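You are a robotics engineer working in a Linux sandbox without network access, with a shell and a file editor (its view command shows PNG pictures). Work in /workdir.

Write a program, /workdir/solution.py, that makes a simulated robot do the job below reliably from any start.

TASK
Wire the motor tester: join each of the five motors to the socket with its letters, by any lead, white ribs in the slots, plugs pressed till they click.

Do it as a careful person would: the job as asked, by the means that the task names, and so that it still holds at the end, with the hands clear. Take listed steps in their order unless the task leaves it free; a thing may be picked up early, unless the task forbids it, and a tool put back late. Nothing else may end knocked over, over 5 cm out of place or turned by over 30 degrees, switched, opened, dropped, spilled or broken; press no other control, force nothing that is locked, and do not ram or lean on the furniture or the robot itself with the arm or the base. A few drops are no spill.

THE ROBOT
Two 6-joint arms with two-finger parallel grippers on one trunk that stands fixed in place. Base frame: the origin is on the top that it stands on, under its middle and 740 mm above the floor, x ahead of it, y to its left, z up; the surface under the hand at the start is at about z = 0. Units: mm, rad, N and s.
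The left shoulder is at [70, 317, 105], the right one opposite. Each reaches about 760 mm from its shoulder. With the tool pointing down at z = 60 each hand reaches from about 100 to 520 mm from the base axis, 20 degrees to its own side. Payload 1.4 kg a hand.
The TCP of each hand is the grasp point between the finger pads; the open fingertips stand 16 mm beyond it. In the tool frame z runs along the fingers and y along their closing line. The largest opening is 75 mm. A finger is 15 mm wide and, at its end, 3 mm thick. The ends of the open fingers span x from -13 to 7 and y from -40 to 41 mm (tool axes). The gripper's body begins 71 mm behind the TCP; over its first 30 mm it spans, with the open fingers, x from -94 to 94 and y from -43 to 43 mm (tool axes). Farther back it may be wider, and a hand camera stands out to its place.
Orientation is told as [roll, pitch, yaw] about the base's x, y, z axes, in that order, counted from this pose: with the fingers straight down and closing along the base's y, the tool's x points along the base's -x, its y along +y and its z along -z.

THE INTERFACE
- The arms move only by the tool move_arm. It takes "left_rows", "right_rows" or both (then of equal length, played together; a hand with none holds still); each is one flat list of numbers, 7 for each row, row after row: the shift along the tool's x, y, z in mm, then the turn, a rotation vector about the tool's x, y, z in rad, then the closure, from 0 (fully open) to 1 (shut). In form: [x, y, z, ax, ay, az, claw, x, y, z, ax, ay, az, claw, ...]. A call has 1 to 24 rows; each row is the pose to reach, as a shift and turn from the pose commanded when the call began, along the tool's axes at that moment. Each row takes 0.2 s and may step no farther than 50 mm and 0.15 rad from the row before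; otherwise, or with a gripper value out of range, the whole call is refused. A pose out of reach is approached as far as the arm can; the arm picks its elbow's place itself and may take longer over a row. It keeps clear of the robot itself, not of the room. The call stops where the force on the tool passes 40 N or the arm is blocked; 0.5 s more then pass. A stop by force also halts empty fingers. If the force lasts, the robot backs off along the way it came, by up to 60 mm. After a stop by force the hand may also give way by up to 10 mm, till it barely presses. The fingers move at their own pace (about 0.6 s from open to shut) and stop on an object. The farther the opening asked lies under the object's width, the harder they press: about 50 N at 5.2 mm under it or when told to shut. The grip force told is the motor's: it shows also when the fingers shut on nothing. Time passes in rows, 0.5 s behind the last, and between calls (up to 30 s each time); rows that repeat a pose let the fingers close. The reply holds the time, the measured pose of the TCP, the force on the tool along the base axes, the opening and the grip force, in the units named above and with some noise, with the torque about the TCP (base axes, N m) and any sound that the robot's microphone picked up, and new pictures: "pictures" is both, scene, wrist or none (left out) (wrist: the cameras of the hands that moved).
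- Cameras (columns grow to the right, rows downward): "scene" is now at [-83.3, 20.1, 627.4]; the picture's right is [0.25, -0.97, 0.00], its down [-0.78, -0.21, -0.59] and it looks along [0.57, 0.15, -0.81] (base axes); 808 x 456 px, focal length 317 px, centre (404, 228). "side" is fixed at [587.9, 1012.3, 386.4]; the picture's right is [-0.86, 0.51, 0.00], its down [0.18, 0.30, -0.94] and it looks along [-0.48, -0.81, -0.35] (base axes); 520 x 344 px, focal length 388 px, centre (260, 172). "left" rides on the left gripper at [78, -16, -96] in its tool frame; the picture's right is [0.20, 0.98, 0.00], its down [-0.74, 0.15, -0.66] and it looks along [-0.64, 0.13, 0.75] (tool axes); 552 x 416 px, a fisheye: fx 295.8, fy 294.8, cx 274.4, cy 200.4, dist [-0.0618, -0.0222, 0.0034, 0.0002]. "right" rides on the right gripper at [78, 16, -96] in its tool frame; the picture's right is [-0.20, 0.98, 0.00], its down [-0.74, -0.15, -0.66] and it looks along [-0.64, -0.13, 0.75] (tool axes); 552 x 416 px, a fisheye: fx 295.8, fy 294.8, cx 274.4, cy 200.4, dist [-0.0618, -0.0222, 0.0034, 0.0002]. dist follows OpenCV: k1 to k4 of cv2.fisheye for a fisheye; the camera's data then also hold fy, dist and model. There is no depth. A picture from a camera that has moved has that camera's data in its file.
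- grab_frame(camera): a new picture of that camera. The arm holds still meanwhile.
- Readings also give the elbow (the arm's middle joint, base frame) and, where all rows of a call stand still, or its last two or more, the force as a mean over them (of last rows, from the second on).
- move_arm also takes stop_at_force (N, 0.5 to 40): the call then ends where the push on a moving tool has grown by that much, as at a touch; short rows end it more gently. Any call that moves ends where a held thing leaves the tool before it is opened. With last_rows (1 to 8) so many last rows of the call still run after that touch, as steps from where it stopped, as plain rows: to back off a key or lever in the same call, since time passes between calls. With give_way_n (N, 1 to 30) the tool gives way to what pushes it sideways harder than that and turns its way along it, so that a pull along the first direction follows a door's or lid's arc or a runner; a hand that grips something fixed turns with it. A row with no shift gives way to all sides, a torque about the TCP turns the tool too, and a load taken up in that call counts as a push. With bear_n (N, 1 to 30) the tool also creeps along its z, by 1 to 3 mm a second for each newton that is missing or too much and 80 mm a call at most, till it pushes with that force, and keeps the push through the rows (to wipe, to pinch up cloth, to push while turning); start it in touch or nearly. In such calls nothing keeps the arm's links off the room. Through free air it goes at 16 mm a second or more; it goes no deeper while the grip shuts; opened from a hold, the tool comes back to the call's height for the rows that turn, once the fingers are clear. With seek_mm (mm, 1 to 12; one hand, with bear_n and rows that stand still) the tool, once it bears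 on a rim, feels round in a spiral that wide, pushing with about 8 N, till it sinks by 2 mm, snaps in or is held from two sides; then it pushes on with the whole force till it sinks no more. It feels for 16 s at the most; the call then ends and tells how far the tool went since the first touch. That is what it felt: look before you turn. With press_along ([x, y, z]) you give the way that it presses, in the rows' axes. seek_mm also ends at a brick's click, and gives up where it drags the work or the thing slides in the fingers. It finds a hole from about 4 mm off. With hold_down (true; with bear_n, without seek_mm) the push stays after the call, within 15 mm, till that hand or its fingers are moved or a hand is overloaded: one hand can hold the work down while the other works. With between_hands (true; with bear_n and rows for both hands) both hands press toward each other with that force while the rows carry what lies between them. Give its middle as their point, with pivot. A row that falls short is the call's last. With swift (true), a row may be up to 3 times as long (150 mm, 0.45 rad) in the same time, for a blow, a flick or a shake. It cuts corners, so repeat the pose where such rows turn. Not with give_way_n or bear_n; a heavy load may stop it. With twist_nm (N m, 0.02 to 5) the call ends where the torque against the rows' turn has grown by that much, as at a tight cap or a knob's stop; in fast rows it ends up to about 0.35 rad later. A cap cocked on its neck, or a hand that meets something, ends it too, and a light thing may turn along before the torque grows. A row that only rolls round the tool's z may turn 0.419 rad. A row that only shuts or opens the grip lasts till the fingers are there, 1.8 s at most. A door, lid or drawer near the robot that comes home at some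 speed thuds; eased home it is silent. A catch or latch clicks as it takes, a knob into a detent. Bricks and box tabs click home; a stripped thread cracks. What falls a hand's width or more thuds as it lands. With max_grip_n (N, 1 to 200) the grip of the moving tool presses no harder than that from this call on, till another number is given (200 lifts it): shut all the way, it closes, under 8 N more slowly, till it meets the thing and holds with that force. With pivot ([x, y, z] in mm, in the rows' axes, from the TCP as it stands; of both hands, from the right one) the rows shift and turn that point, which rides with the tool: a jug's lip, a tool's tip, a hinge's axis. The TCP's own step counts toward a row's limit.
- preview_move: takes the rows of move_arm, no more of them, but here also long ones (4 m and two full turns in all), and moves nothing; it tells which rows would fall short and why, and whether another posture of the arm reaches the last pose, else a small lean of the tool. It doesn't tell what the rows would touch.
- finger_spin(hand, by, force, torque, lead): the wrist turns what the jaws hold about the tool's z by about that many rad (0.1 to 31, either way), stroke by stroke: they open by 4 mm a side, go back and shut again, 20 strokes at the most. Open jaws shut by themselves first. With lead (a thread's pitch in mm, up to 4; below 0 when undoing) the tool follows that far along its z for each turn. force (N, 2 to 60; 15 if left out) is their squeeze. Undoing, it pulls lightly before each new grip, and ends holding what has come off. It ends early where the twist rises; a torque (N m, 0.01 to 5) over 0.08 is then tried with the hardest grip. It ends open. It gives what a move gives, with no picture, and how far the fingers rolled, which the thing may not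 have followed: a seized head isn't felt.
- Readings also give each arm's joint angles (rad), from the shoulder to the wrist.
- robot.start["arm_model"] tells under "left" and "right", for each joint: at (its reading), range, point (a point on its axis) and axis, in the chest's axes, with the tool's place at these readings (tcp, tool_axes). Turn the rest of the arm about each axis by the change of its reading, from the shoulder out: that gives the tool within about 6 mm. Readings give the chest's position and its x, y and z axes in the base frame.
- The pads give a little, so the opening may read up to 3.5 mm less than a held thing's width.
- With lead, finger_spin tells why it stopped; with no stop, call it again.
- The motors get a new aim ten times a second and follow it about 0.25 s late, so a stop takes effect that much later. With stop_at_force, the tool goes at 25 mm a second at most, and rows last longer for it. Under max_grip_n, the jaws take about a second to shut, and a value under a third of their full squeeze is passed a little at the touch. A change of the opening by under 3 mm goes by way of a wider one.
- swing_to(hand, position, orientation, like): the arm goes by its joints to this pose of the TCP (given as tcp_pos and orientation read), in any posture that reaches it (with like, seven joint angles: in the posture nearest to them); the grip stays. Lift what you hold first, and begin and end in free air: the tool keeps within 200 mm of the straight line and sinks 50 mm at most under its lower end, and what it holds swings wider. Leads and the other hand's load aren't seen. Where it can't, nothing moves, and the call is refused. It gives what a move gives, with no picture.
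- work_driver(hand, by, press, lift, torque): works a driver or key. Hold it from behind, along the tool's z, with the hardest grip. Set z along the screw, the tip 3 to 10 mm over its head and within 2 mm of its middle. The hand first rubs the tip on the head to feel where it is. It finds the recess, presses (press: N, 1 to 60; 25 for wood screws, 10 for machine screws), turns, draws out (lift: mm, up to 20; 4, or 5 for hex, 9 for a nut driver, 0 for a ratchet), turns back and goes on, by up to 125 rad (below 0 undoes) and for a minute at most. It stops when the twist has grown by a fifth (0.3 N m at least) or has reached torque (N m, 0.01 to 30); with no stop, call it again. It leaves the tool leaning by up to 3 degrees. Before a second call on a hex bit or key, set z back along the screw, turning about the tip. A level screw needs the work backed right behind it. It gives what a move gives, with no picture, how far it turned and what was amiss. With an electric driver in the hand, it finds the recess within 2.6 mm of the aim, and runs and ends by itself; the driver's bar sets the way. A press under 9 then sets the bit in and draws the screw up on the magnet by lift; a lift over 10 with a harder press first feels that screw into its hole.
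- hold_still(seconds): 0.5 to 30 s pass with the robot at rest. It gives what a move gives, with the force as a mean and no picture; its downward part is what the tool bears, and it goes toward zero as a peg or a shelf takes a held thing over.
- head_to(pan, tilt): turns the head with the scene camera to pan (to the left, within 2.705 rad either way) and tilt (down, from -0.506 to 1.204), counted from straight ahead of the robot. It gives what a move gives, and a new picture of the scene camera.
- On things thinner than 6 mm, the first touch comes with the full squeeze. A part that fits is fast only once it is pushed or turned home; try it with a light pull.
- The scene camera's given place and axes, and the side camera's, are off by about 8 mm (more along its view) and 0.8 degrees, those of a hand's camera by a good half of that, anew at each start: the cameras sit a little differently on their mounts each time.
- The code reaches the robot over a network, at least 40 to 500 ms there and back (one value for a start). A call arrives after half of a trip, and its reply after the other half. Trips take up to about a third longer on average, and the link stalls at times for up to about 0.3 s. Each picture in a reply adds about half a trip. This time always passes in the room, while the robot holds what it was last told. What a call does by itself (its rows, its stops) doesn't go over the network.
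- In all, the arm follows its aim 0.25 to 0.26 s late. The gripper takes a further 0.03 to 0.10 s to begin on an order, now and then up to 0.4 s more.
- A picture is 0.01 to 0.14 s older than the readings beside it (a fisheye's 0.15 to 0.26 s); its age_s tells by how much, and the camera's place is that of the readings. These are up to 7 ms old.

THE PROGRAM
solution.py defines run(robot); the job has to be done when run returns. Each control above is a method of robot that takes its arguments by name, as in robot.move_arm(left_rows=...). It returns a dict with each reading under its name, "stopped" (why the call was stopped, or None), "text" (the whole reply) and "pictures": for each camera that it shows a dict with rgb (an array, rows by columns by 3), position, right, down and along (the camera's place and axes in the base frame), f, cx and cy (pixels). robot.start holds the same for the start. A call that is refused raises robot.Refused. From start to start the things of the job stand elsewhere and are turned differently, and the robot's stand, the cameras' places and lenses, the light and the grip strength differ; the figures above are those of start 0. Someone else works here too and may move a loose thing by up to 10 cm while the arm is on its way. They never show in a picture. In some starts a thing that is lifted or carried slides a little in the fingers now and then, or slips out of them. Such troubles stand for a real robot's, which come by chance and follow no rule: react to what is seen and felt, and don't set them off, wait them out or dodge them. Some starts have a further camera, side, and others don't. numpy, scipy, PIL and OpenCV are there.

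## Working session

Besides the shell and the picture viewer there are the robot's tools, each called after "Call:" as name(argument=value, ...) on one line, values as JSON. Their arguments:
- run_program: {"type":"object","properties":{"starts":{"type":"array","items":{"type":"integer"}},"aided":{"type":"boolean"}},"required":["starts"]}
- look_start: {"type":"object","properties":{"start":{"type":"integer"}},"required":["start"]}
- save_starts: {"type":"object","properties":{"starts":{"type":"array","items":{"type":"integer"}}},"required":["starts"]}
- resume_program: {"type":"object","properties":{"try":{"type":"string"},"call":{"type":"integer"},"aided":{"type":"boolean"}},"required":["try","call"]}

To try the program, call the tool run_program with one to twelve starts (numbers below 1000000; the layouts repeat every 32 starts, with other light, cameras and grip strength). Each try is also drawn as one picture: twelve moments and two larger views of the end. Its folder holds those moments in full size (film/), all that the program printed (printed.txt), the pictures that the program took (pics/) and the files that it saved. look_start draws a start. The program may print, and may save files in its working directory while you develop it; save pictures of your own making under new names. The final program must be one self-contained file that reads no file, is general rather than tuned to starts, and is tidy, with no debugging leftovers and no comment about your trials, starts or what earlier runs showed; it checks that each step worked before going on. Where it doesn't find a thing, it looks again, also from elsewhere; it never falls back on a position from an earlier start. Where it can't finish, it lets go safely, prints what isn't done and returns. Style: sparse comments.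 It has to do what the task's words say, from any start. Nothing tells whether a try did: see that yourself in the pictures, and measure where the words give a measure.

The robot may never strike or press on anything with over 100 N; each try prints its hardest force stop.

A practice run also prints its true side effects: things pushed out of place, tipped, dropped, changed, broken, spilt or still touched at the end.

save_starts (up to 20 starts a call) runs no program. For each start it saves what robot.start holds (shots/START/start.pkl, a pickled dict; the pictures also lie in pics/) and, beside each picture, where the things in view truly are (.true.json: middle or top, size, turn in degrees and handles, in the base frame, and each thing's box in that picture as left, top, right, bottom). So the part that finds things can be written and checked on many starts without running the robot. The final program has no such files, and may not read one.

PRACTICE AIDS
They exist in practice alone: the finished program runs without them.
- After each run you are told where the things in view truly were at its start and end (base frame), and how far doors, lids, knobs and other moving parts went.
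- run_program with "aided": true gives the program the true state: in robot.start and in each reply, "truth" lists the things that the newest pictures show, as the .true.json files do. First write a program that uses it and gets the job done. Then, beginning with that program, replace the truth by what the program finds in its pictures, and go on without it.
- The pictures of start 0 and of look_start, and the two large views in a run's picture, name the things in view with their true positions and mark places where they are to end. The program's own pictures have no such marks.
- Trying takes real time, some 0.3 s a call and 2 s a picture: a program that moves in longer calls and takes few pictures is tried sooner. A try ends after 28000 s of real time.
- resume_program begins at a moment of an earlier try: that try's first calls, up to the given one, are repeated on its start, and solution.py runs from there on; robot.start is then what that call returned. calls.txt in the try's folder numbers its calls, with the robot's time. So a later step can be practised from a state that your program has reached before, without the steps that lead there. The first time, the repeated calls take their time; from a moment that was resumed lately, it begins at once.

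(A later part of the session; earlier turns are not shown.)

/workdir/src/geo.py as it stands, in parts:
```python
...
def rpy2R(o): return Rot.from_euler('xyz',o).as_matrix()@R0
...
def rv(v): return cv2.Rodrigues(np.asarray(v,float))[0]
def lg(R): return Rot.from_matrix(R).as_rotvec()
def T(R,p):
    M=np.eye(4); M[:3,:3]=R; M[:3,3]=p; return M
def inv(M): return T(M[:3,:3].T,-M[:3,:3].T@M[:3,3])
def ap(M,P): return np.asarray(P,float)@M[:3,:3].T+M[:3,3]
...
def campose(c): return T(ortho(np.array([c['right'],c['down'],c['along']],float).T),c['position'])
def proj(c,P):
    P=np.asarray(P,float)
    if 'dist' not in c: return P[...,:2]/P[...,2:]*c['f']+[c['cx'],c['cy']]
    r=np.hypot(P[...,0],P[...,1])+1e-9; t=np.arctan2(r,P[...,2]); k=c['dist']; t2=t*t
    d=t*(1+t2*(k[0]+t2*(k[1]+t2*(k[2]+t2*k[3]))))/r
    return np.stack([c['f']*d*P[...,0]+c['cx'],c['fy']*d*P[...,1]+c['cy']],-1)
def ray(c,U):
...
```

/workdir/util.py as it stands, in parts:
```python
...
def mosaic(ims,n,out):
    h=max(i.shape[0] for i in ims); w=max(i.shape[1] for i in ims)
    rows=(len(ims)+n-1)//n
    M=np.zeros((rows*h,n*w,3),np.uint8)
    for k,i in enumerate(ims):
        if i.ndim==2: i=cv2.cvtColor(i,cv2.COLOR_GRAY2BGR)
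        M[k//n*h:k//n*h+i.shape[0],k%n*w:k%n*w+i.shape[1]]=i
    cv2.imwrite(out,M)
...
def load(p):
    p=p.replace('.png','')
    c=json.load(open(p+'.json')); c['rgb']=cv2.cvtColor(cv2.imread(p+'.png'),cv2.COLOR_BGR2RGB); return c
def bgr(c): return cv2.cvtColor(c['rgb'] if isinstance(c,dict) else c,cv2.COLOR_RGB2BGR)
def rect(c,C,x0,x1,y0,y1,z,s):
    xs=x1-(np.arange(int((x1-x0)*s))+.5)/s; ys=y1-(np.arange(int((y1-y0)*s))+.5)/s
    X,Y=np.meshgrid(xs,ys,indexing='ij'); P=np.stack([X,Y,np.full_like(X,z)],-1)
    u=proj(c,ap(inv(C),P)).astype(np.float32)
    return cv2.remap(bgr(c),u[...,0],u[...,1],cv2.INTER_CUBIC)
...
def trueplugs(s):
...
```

View /workdir/v/a.png

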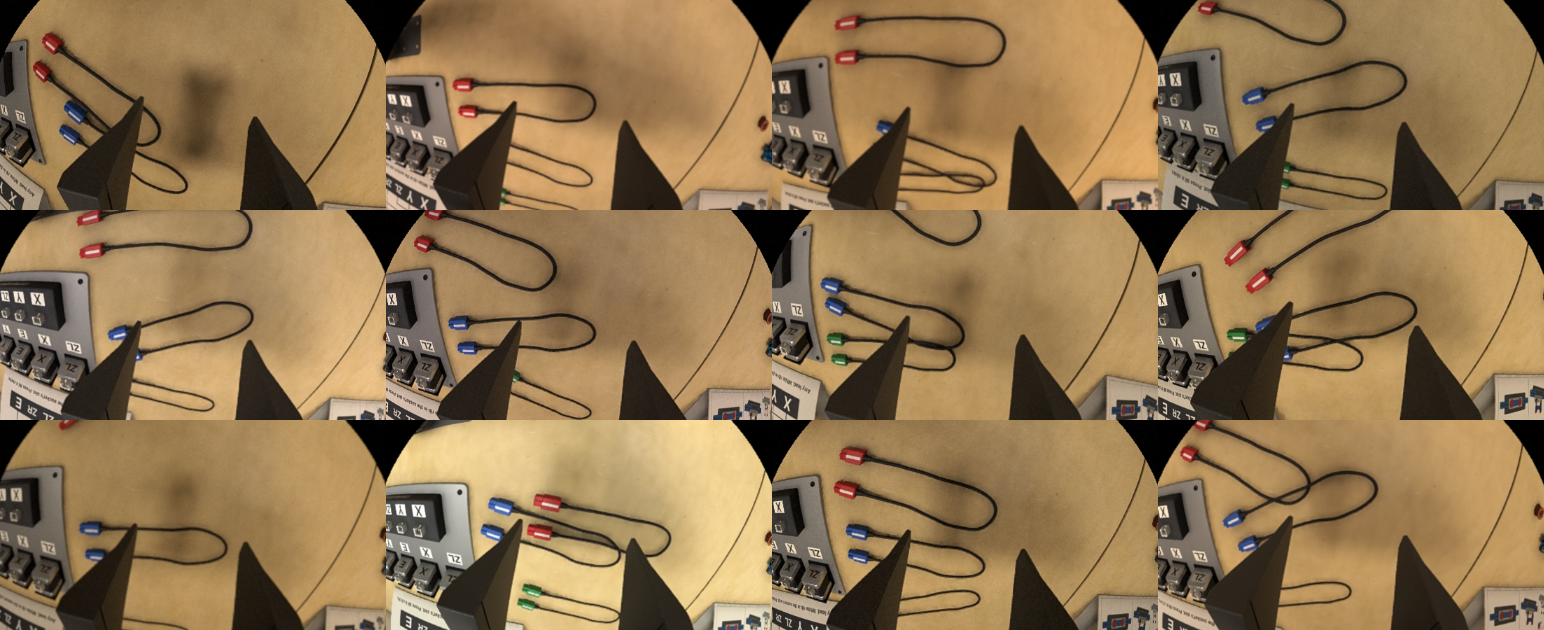

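```bash
cd /workdir; cat > src/vis.py <<'E'
# ---------------------------------------------------------------- outlines
HUES = {'red': (0.80, 0.28), 'orange': (0.56, -0.42), 'yellow': (0.04, -0.66), 'green': (-0.58, -0.26), 'blue': (-0.48, 0.86)}

def chroma(rgb):
    v = np.log(np.maximum(rgb, 0) + 8.0)
    return np.stack([v[..., 0] - v[..., 1], v[..., 2] - v[..., 1]], -1)

def bench_colour(rgb):
    small = rgb[::4, ::4].astype(np.float32)
    hsv = cv2.cvtColor(small / 255, cv2.COLOR_RGB2HSV)
    m = (hsv[..., 0] > 22) & (hsv[..., 0] < 55) & (hsv[..., 1] > 0.28) & (hsv[..., 1] < 0.62) & (hsv[..., 2] > 0.4)
    return np.median(small[m], 0) if m.sum() > 300 else None

def likeness(rgb, colour, bench):
    """0..1: how much each pixel looks like a plug of this colour."""
    d = chroma(rgb) - chroma(bench)
    goal = np.array(HUES[colour])
    grey = -chroma(bench) * 0.65
    a, b = d - grey, goal - grey
    if colour == 'yellow':
        a, b = d, goal
    along = a @ b / (b @ b)
    across = np.abs(a @ np.array([-b[1], b[0]])) / (b @ b)
    start = {'yellow': 0.28, 'orange': 0.5}.get(colour, 0.3)
    fan = 0.3 if colour in ('red', 'orange') else 0.45
    like = np.clip((along - start) / 0.2, 0, 1) * np.clip((fan - across / np.maximum(along, 0.5)) / 0.1 + 0.5, 0, 1)
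    return like * np.clip((np.ptp(rgb, axis=-1) - 0.07 * bench[0]) / (0.07 * bench[0]), 0, 1)

def sample(image, U):
    U = U.astype(np.float32)
    flat = U.reshape(len(U), -1, 2)
    out = cv2.remap(image, flat[..., 0], flat[..., 1], cv2.INTER_LINEAR, borderMode=cv2.BORDER_REPLICATE)
    return out.reshape(U.shape[:-1] + image.shape[2:])

def hull(cam, P):
    U = proj(cam, P)
    i = cv2.convexHull(U.astype(np.float32), returnPoints=False).ravel()
    e = np.roll(U[i], -1, 0) - U[i]
    length = np.linalg.norm(e, axis=1) + 1e-9
    return i, U[i], np.c_[e[:, 1], -e[:, 0]] / length[:, None], length

def outside(h, U):
    """Signed distance in pixels from a convex outline."""
    return (U @ h[2].T - (h[1] * h[2]).sum(1)).max(-1)

def outline(cam, X, parts, hidden=(), step=2.0):
    """Points (part's frame) on the joint outline of convex parts, and their outward normals in the picture."""
    hulls = [hull(cam, ap(X, V)) for V in parts]
    points, normals = [np.zeros((0, 3))], [np.zeros((0, 2))]
    for k, (V, (i, _, n, length)) in enumerate(zip(parts, hulls)):
        for a, b, nn, l in zip(V[i], V[np.roll(i, -1)], n, length):
            if l < 3:
                continue
            m = max(1, int((l - 2) / step))
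            t = (1 + (l - 2) * (np.arange(m) + 0.5) / m) / l
            P = a + t[:, None] * (b - a)
            U = proj(cam, ap(X, P))
            keep = np.ones(m, bool)
            for j, h in enumerate(hulls):
                if j != k:
                    keep &= outside(h, U + nn * 1.5) > 0.8
            for h in hidden:
                keep &= outside(h, U - nn) > 0.5
            points.append(P[keep])
            normals.append(np.tile(nn, (keep.sum(), 1)))
    return np.concatenate(points), np.concatenate(normals)

def find_edges(image, like, U, N, reach):
    """Offsets along N at which `like` falls off, refined on the colours; and the strength of each."""
    t = np.arange(-reach - 2, reach + 2.01, 0.5)
    L = sample(like, U[:, None] + t[:, None] * N[:, None])
    S = np.cumsum(np.pad(L, ((0, 0), (1, 0))), 1)
    k = np.arange(4, len(t) - 4)
    fall = ((S[:, k] - S[:, k - 4]) - (S[:, k + 5] - S[:, k + 1])) / 4
    best = np.argmax(fall - 0.15 * (t[k] / reach) ** 2, 1)
    at, strength = t[k][best], fall[np.arange(len(U)), best]
    s = np.arange(-2, 2.01, 0.5)
    for _ in range(2):
        I = sample(image, U[:, None] + (at[:, None] + s)[..., None] * N[:, None])
        inner, outer = I[:, :2].mean(1), I[:, -2:].mean(1)
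        d = inner - outer
        mix = ((I - outer[:, None]) * d[:, None]).sum(-1) / ((d * d).sum(-1)[:, None] + 1)
        at = at + np.clip(np.clip(mix[:, 1:-1], -0.1, 1.1).sum(1) * 0.5 - 1.75, -0.7, 0.7)
    return at, strength

def gauss_newton(residual, x, robust, scale, rounds=4):
    """Least squares; the first `robust` residuals get Cauchy weights. Gives x, residuals and the information matrix."""
    x = np.array(x, float)
    for _ in range(rounds):
        r = residual(x)
        J = np.array([(residual(x + 1e-4 * e) - r) / 1e-4 for e in np.eye(len(x))]).T
        w = np.ones(len(r))
        w[:robust] = 1 / (1 + (r[:robust] / scale) ** 2)
        H = J.T @ (J * w[:, None]) + 1e-9 * np.eye(len(x))
        x -= np.linalg.solve(H, J.T @ (r * w))
    return x, residual(x), H

def nudge(X, x): return X @ T(rv(x[3:6]), x[:3])

def block(x, y, z, bevel=0.0):
    P = [[a, b, c] for c in z for a, b in
         [(x[0] + bevel, y[0]), (x[1] - bevel, y[0]), (x[1], y[0] + bevel), (x[1], y[1] - bevel),
          (x[1] - bevel, y[1]), (x[0] + bevel, y[1]), (x[0], y[1] - bevel), (x[0], y[0] + bevel)]]
    return np.array(P, float)
E
cat >> util.py <<'E'
exec(open('/workdir/src/vis.py').read())
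def draw(c,X,parts,im=None,box=None,s=6,col=(0,255,255)):
    U=np.concatenate([proj(c,ap(X,V)) for V in parts])
    if box is None:
        m=U.mean(0).round().astype(int); box=(max(0,m[0]-box_r[0]),max(0,m[1]-box_r[0]),m[0]+box_r[0],m[1]+box_r[0])
    t=cv2.resize(bgr(c)[box[1]:box[3],box[0]:box[2]],None,fx=s,fy=s,interpolation=cv2.INTER_CUBIC) if im is None else im
    for V in parts:
        h=hull(c,ap(X,V)); cv2.polylines(t,[np.int32(((h[1]-box[:2]+.5)*s-.5)*16)],True,col,1,cv2.LINE_AA,4)
    return t
box_r=[45]
E
cat > fitplug.py <<'E'
from util import *
import glob
def model(d):
    bw,bt,zs,nw,nt,bev,kt,kw,rw,rt,r0,r1,nb,z0=d
    return [block((-bt,bt),(-bw,bw),(z0,zs),bev),block((-nt,nt),(-nw,nw),(zs,16),nb),block((0,kt),(-kw,kw),(zs,16))],[np.array([[rt,y,z] for y in(-rw,rw) for z in (r0,r1)])]
d0=np.array([8,6,6,6.3,4,1.5,5.8,1.7,1.8,6.3,-15,5,.5,-16.])
def lying(p,yaw):
    n=np.array([np.sin(yaw),-np.cos(yaw),0]); x=np.array([0,0,1.]); return T(np.array([x,np.cross(n,x),n]).T,p)
obs=[]
files=sorted(glob.glob('runs/006_start0/pics/*left.png'))+sorted(glob.glob('runs/004_start0/pics/*left.png'))[1:]+sorted(glob.glob('runs/005_start0/pics/06*left.png'))
for f in files:
    c=load(f); im=c['rgb'].astype(np.float32); b=bench_colour(c['rgb'])
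    for col,p,yaw in trueplugs(0):
        X=inv(campose(c))@lying(p,yaw)
        if np.linalg.norm(X[:3,3])>235 or X[2,3]<0: continue
        L=likeness(im,col,b).astype(np.float32); u=proj(c,X[:3,3])
        n,lab,st,cen=cv2.connectedComponentsWithStats(cv2.morphologyEx((L>.5).astype(np.uint8),cv2.MORPH_CLOSE,np.ones((7,7))))
        area=sum(cv2.contourArea(hull(c,ap(X,V))[1].astype(np.float32)) for V in model(d0)[0][:2])
        k=[i for i in range(1,n) if .75<st[i,4]/area<1.25 and np.linalg.norm(cen[i]-u)<30]
        if not k: continue
        k=min(k,key=lambda i:np.linalg.norm(cen[i]-u))
        X[:3,3]=ray(c,cen[k])*np.linalg.norm(X[:3,3])
        obs.append([c,im,L,X,X.copy()])
print(len(obs))
d=d0.copy()
for it,reach in enumerate([5,3,2,2,2,2,2,2]):
    data=[]
    for o in obs:
        c,im,L,X,X0=o; parts,rib=model(d)
        P,N=outline(c,X,parts); P2,N2=outline(c,X,rib)
        U=proj(c,ap(X,P)); U2=proj(c,ap(X,P2))
        a,s=find_edges(im,L,U,N,reach); a2,s2=find_edges(im,1-L,U2,N2,min(reach,2))
        P=np.r_[P,P2]; N=np.r_[N,N2]; E=np.r_[U,U2]+np.r_[a,a2][:,None]*N; k=np.r_[s,s2]>.4
        isr=np.r_[np.zeros(len(U),bool),np.ones(len(U2),bool)][k]; P,N,E=P[k],N[k],E[k]
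        res=lambda x:np.r_[((proj(c,ap(nudge(X,x),P))-E)*N).sum(1),lg((inv(X0)@nudge(X,x))[:3,:3])*60]
        x,r,H=gauss_newton(res,np.zeros(6),len(P),.4 if reach<3 else 1.5); o[3]=nudge(X,x)
        data.append((o,P,N,E,isr,r))
    if it<2: continue
    # shape step: each sample is a mix of two model vertices
    V0=np.concatenate(sum(model(d),[])); dV=[(np.concatenate(sum(model(d+1e-3*e),[]))-V0)/1e-3 for e in np.eye(len(d))]
    A=np.zeros((len(d),len(d))); g=np.zeros(len(d))
    for o,P,N,E,isr,r in data:
        c,X=o[0],o[3]; W=np.zeros((len(P),len(V0)))
        offs=np.cumsum([0]+[len(v) for v in sum(model(d),[])]); best=np.full(len(P),9.)
        for v,of in zip(sum(model(d),[]),offs):
            for i in range(len(v)):
                for j in range(i):
                    e=v[j]-v[i]; 
                    if e@e<1e-6: continue
                    t=np.clip((P-v[i])@e/(e@e),0,1); dist=np.linalg.norm(P-v[i]-t[:,None]*e,axis=1); m=dist<best-1e-6
                    W[m]=0; W[m,of+i]=1-t[m]; W[m,of+j]=t[m]; best[m]=dist[m]
        f=lambda x,PP:np.r_[((proj(c,ap(nudge(X,x),PP))-E)*N).sum(1),lg((inv(o[4])@nudge(X,x))[:3,:3])*60]
        r=f(np.zeros(6),P); Jx=np.array([(f(1e-4*e,P)-r)/1e-4 for e in np.eye(6)]).T; Jd=np.array([(f(np.zeros(6),P+1e-3*W@dv)-r)/1e-3 for dv in dV]).T
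        w=1/(1+(r/.4)**2); w[-3:]=1; w=np.sqrt(w); Jx*=w[:,None]; Jd*=w[:,None]; r=r*w
        Q=np.eye(len(r))-Jx@np.linalg.pinv(Jx); A+=Jd.T@Q@Jd; g+=Jd.T@Q@r
    lam=np.full(len(d),3.); lam[-1]=1e6
    d-=1.5*np.linalg.solve(A+np.diag(lam),g+lam*(d-d0)); print(d,np.median(np.abs(np.concatenate([x[5] for x in data]))))
obs.sort(key=lambda o:np.linalg.norm(o[3][:3,3]))
print(np.array([np.linalg.norm(o[3][:3,3])-np.linalg.norm(o[4][:3,3]) for o in obs]))
mosaic([draw(o[0],o[3],sum(model(d),[]),s=4) for o in obs[:30:3]],5,'v/a.png')
E
python3 fitplug.py
```

```text
43
[  8.08   6.37   5.85   6.24   3.87   1.44   5.7    1.62   1.82   6.27 -14.68   5.24   0.   -16.  ] 0.278654846227738
[  8.06   6.43   6.01   6.2    3.96   1.29   5.73   1.61   1.83   6.36 -14.74   5.24  -0.11 -16.  ] 0.241750589157778
[  8.05   6.48   6.05   7.     4.19   1.28   5.67   1.56   1.82   6.41 -14.75   5.21   0.78 -16.  ] 0.24792149216476222
[  8.05   6.5    6.03   6.65   3.73   1.28   5.72   1.58   1.83   6.42 -14.75   5.21  -0.23 -16.  ] 0.254334651857374
[  8.05   6.47   6.     7.19   4.17   1.25   5.68   1.6    1.83   6.43 -14.75   5.22   0.59 -16.  ] 0.2548363103359414
[  8.05   6.5    5.99   6.7    3.82   1.24   5.71   1.63   1.83   6.46 -14.75   5.22  -0.39 -16.  ] 0.26080061277750777
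[ 0.96  2.42  1.57  3.77  3.67  2.07  3.55  6.51  4.99  3.81  2.58  4.23  8.59 -0.    2.22  2.28  2.27  2.42  2.36  3.54  3.65  3.7   3.76  4.13  8.99  4.09  2.05  2.97
  2.95  3.7   5.08  8.39  5.21  5.22  5.48  5.25  5.01 14.24  4.9   4.87  5.84  6.06  5.5 ]
```

View /workdir/v/a.png

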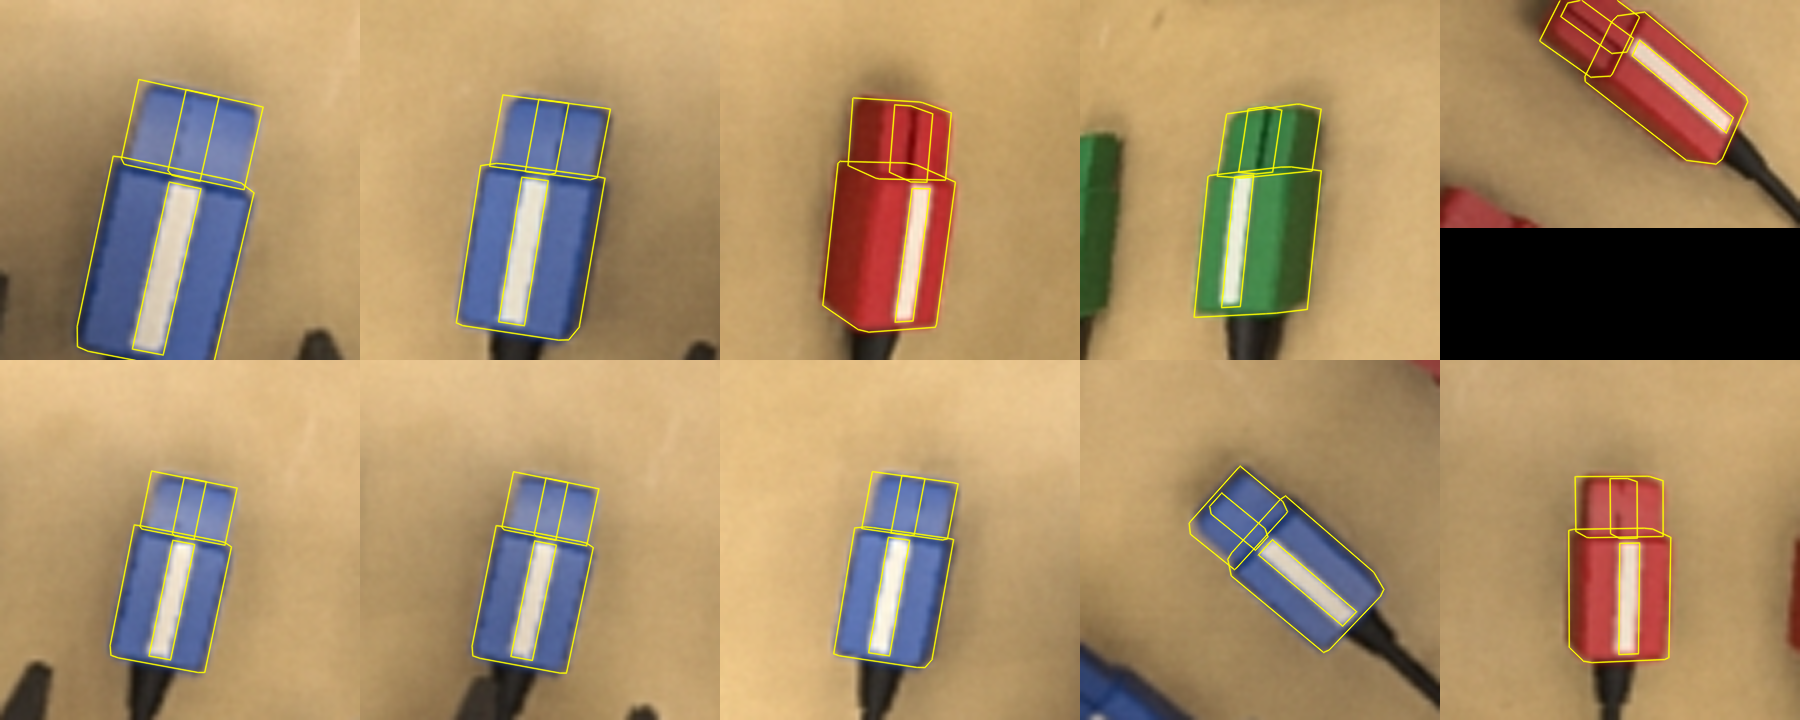

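```bash
cd /workdir; cat > fitfinger.py <<'E'
from util import *
import glob
from scipy.optimize import least_squares
def fing(d,w,sg):
    x1,zt,x0,t0,x1b,x0b,t1,g1,g0=d
    V=np.array([[x1,g0,zt],[x0,g0,zt],[x1,t0,zt],[x0,t0,zt],[x1b,g1,-2],[x0b,g1,-2],[x1b,t1,-2],[x0b,t1,-2]],float)
    V[:,1]=(V[:,1]+w/2)*sg; return V
d0=np.array([7,16,-5,2,7,-14,7,.5,0.])
obs=[]; X0=[]
for s in range(32):
    st=pickle.load(open(f'shots/{s}/start.pkl','rb')); c=st['pictures']['left']
    X0.append(inv(campose(c))@T(rpy2R(st['left_orientation']),st['left_tcp_pos'])); obs.append((s,c,75.))
for f,w in zip(sorted(glob.glob('runs/006_start0/pics/*left.png'))[1:6],[75,55,36,16]): obs.append((0,load(f),float(w)))
pre=[]
for s,c,w in obs:
    im=c['rgb'].astype(np.float32); g=im[...,0]; b=bench_colour(c['rgb'])[0]
    pre.append((im,np.clip((0.5*b-g)/(0.15*b)+.5,0,1).astype(np.float32)))
xs=np.zeros((32,6)); d=d0.copy()
def tool(s,x): return T(rv(x[3:]),[0,0,0])@X0[s]@T(np.eye(3),x[:3])
# coarse
for (s,c,w),(im,L) in list(zip(obs,pre))[:32]:
    offs=[]
    for sg in (-1,1):
        P,N=outline(c,X0[s],[fing(d,w,sg)]); k=P[:,2]>-1.9; U=proj(c,ap(X0[s],P[k])); N=N[k]
        D=np.stack(np.meshgrid(np.arange(-24,25.),np.arange(-24,25.)),-1).reshape(-1,1,2)
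        sc=(sample(L,U-1.5*N+D)-sample(L,U+2*N+D)).mean(1); offs.append((proj(c,ap(X0[s],[7,sg*38.5,14]))+D[sc.argmax(),0],sc.max()))
    f=lambda x:np.concatenate([proj(c,ap(tool(s,np.r_[x,0,0,0]),[7,sg*38.5,14]))-o[0] for sg,o in zip((-1,1),offs)])
    xs[s,:3]=least_squares(f,np.zeros(3)).x
for it in range(5):
    data=[]
    for (s,c,w),(im,L) in zip(obs,pre):
        X=tool(s,xs[s])
        for sg in (-1,1):
            V=fing(d,w,sg); P,N=outline(c,X,[V],step=1.5); k=P[:,2]>-1.9; P,N=P[k],N[k]; U=proj(c,ap(X,P))
            a,st=find_edges(im,L,U,N,4 if it<2 else 2); k=st>.5; P,N,E=P[k],N[k],(U+a[:,None]*N)[k]
            W=np.zeros((len(P),8)); best=np.full(len(P),9.)
            for i in range(8):
                for j in range(i):
                    e=V[j]-V[i]; t=np.clip((P-V[i])@e/(e@e),0,1); dist=np.linalg.norm(P-V[i]-t[:,None]*e,axis=1); m=dist<best-1e-6
                    W[m]=0; W[m,i]=1-t[m]; W[m,j]=t[m]; best[m]=dist[m]
            data.append((s,c,w,sg,W,N,E))
    def res(v):
        dd=v[:9]; x=v[9:].reshape(32,6); Xs=[tool(s,x[s]) for s in range(32)]
        r=[((proj(c,ap(Xs[s],W@fing(dd,w,sg)))-E)*N).sum(1) for s,c,w,sg,W,N,E in data]
        return np.r_[np.concatenate(r),(x*[.1,.1,.1,100,100,100]).ravel(),(dd-d0)*[.1,10,.3,.1,.1,.1,.1,.1,.1],(dd[0]-dd[4])*3]
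    n=sum(len(x[4]) for x in data)
    v,r,H=gauss_newton(res,np.r_[d,xs.ravel()],n,.5,2); d=v[:9]; xs=v[9:].reshape(32,6)
    print(d,np.percentile(np.abs(r[:n]),[50,90]))
print(xs.mean(0),xs.std(0),np.degrees(xs.std(0)[3:]), xs[0])
box_r[0]=30
mosaic([draw(c,tool(s,xs[s]),[fing(d,w,sg)],s=4) for s,c,w in obs[0:32:4]+obs[32:] for sg in (-1,1)],8,'v/a.png')
E
python3 fitfinger.py
```

```text
[  6.52  16.    -4.76   2.86   6.65 -19.73   5.85   0.28  -0.01] [0.1  0.29]
[  6.52  15.99  -4.62   2.79   6.61 -20.8    5.91   0.21   0.06] [0.1  0.28]
[  6.54  15.99  -4.61   2.76   6.62 -20.82   5.9    0.2    0.06] [0.09 0.26]
[  6.54  15.99  -4.61   2.76   6.62 -20.81   5.9    0.2    0.06] [0.09 0.26]
[  6.54  15.99  -4.61   2.76   6.62 -20.81   5.9    0.2    0.06] [0.09 0.26]
[-0.13 -0.31  0.37  0.   -0.   -0.  ] [4.72 2.67 4.57 0.   0.   0.01] [0.08 0.08 0.31] [-2.35  0.44  4.86 -0.    0.    0.01]
```

View /workdir/v/a.png

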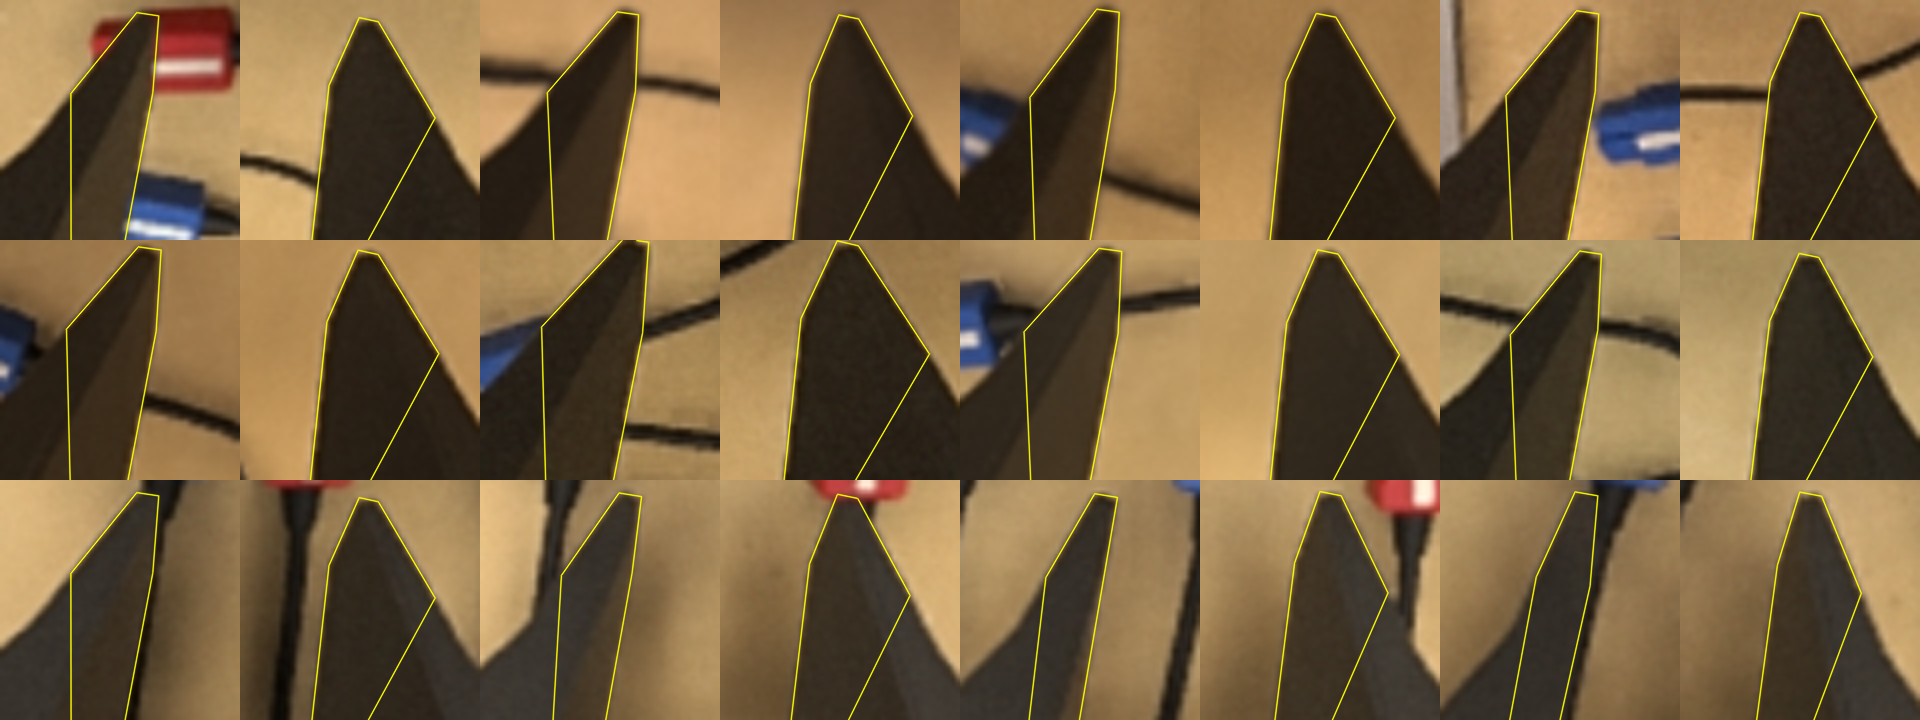

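```bash
cd /workdir
cat > t1.py <<'E'
from util import *
cs,Cs=pickle.load(open('ba2.pkl','rb'))
def grid(im,x0,x1,y0,y1,s):
    for x in range(-150,151,10):
        if x0<x<x1: cv2.putText(im,f'-{x}',(0,int((x1-x)*s+3)),0,0.35,(0,0,255),1); cv2.line(im,(0,int((x1-x)*s)),(im.shape[1],int((x1-x)*s)),(255,200,0),1) if x%50==0 else 0
    for y in range(-200,201,10):
        if y0<y<y1: cv2.putText(im,f'|{y}',(int((y1-y)*s-2),10),0,0.3,(0,0,255),1)
    return im
out=[]
for ids,z,b in [((1,2,3,8),31.1,(-115,-25,-150,150)),((4,5,6,7,9),49,(35,125,-150,150))]:
    a=np.median([rect(cs[i],Cs[i],*b,z,5) for i in ids],0).astype(np.uint8); out.append(grid(a,*b,5))
b=(-125,125,-190,190)
a=np.median([rect(cs[i],Cs[i],*b,4,3) for i in (0,3,4,5,6,8,9)],0).astype(np.uint8); out.append(grid(a,*b,3))
out[2]=np.pad(out[2],((0,0),(0,1500-out[2].shape[1]),(0,0)))
cv2.imwrite('v/a.png',np.vstack(out))
E
python3 t1.py
```

```text
(no output)
```

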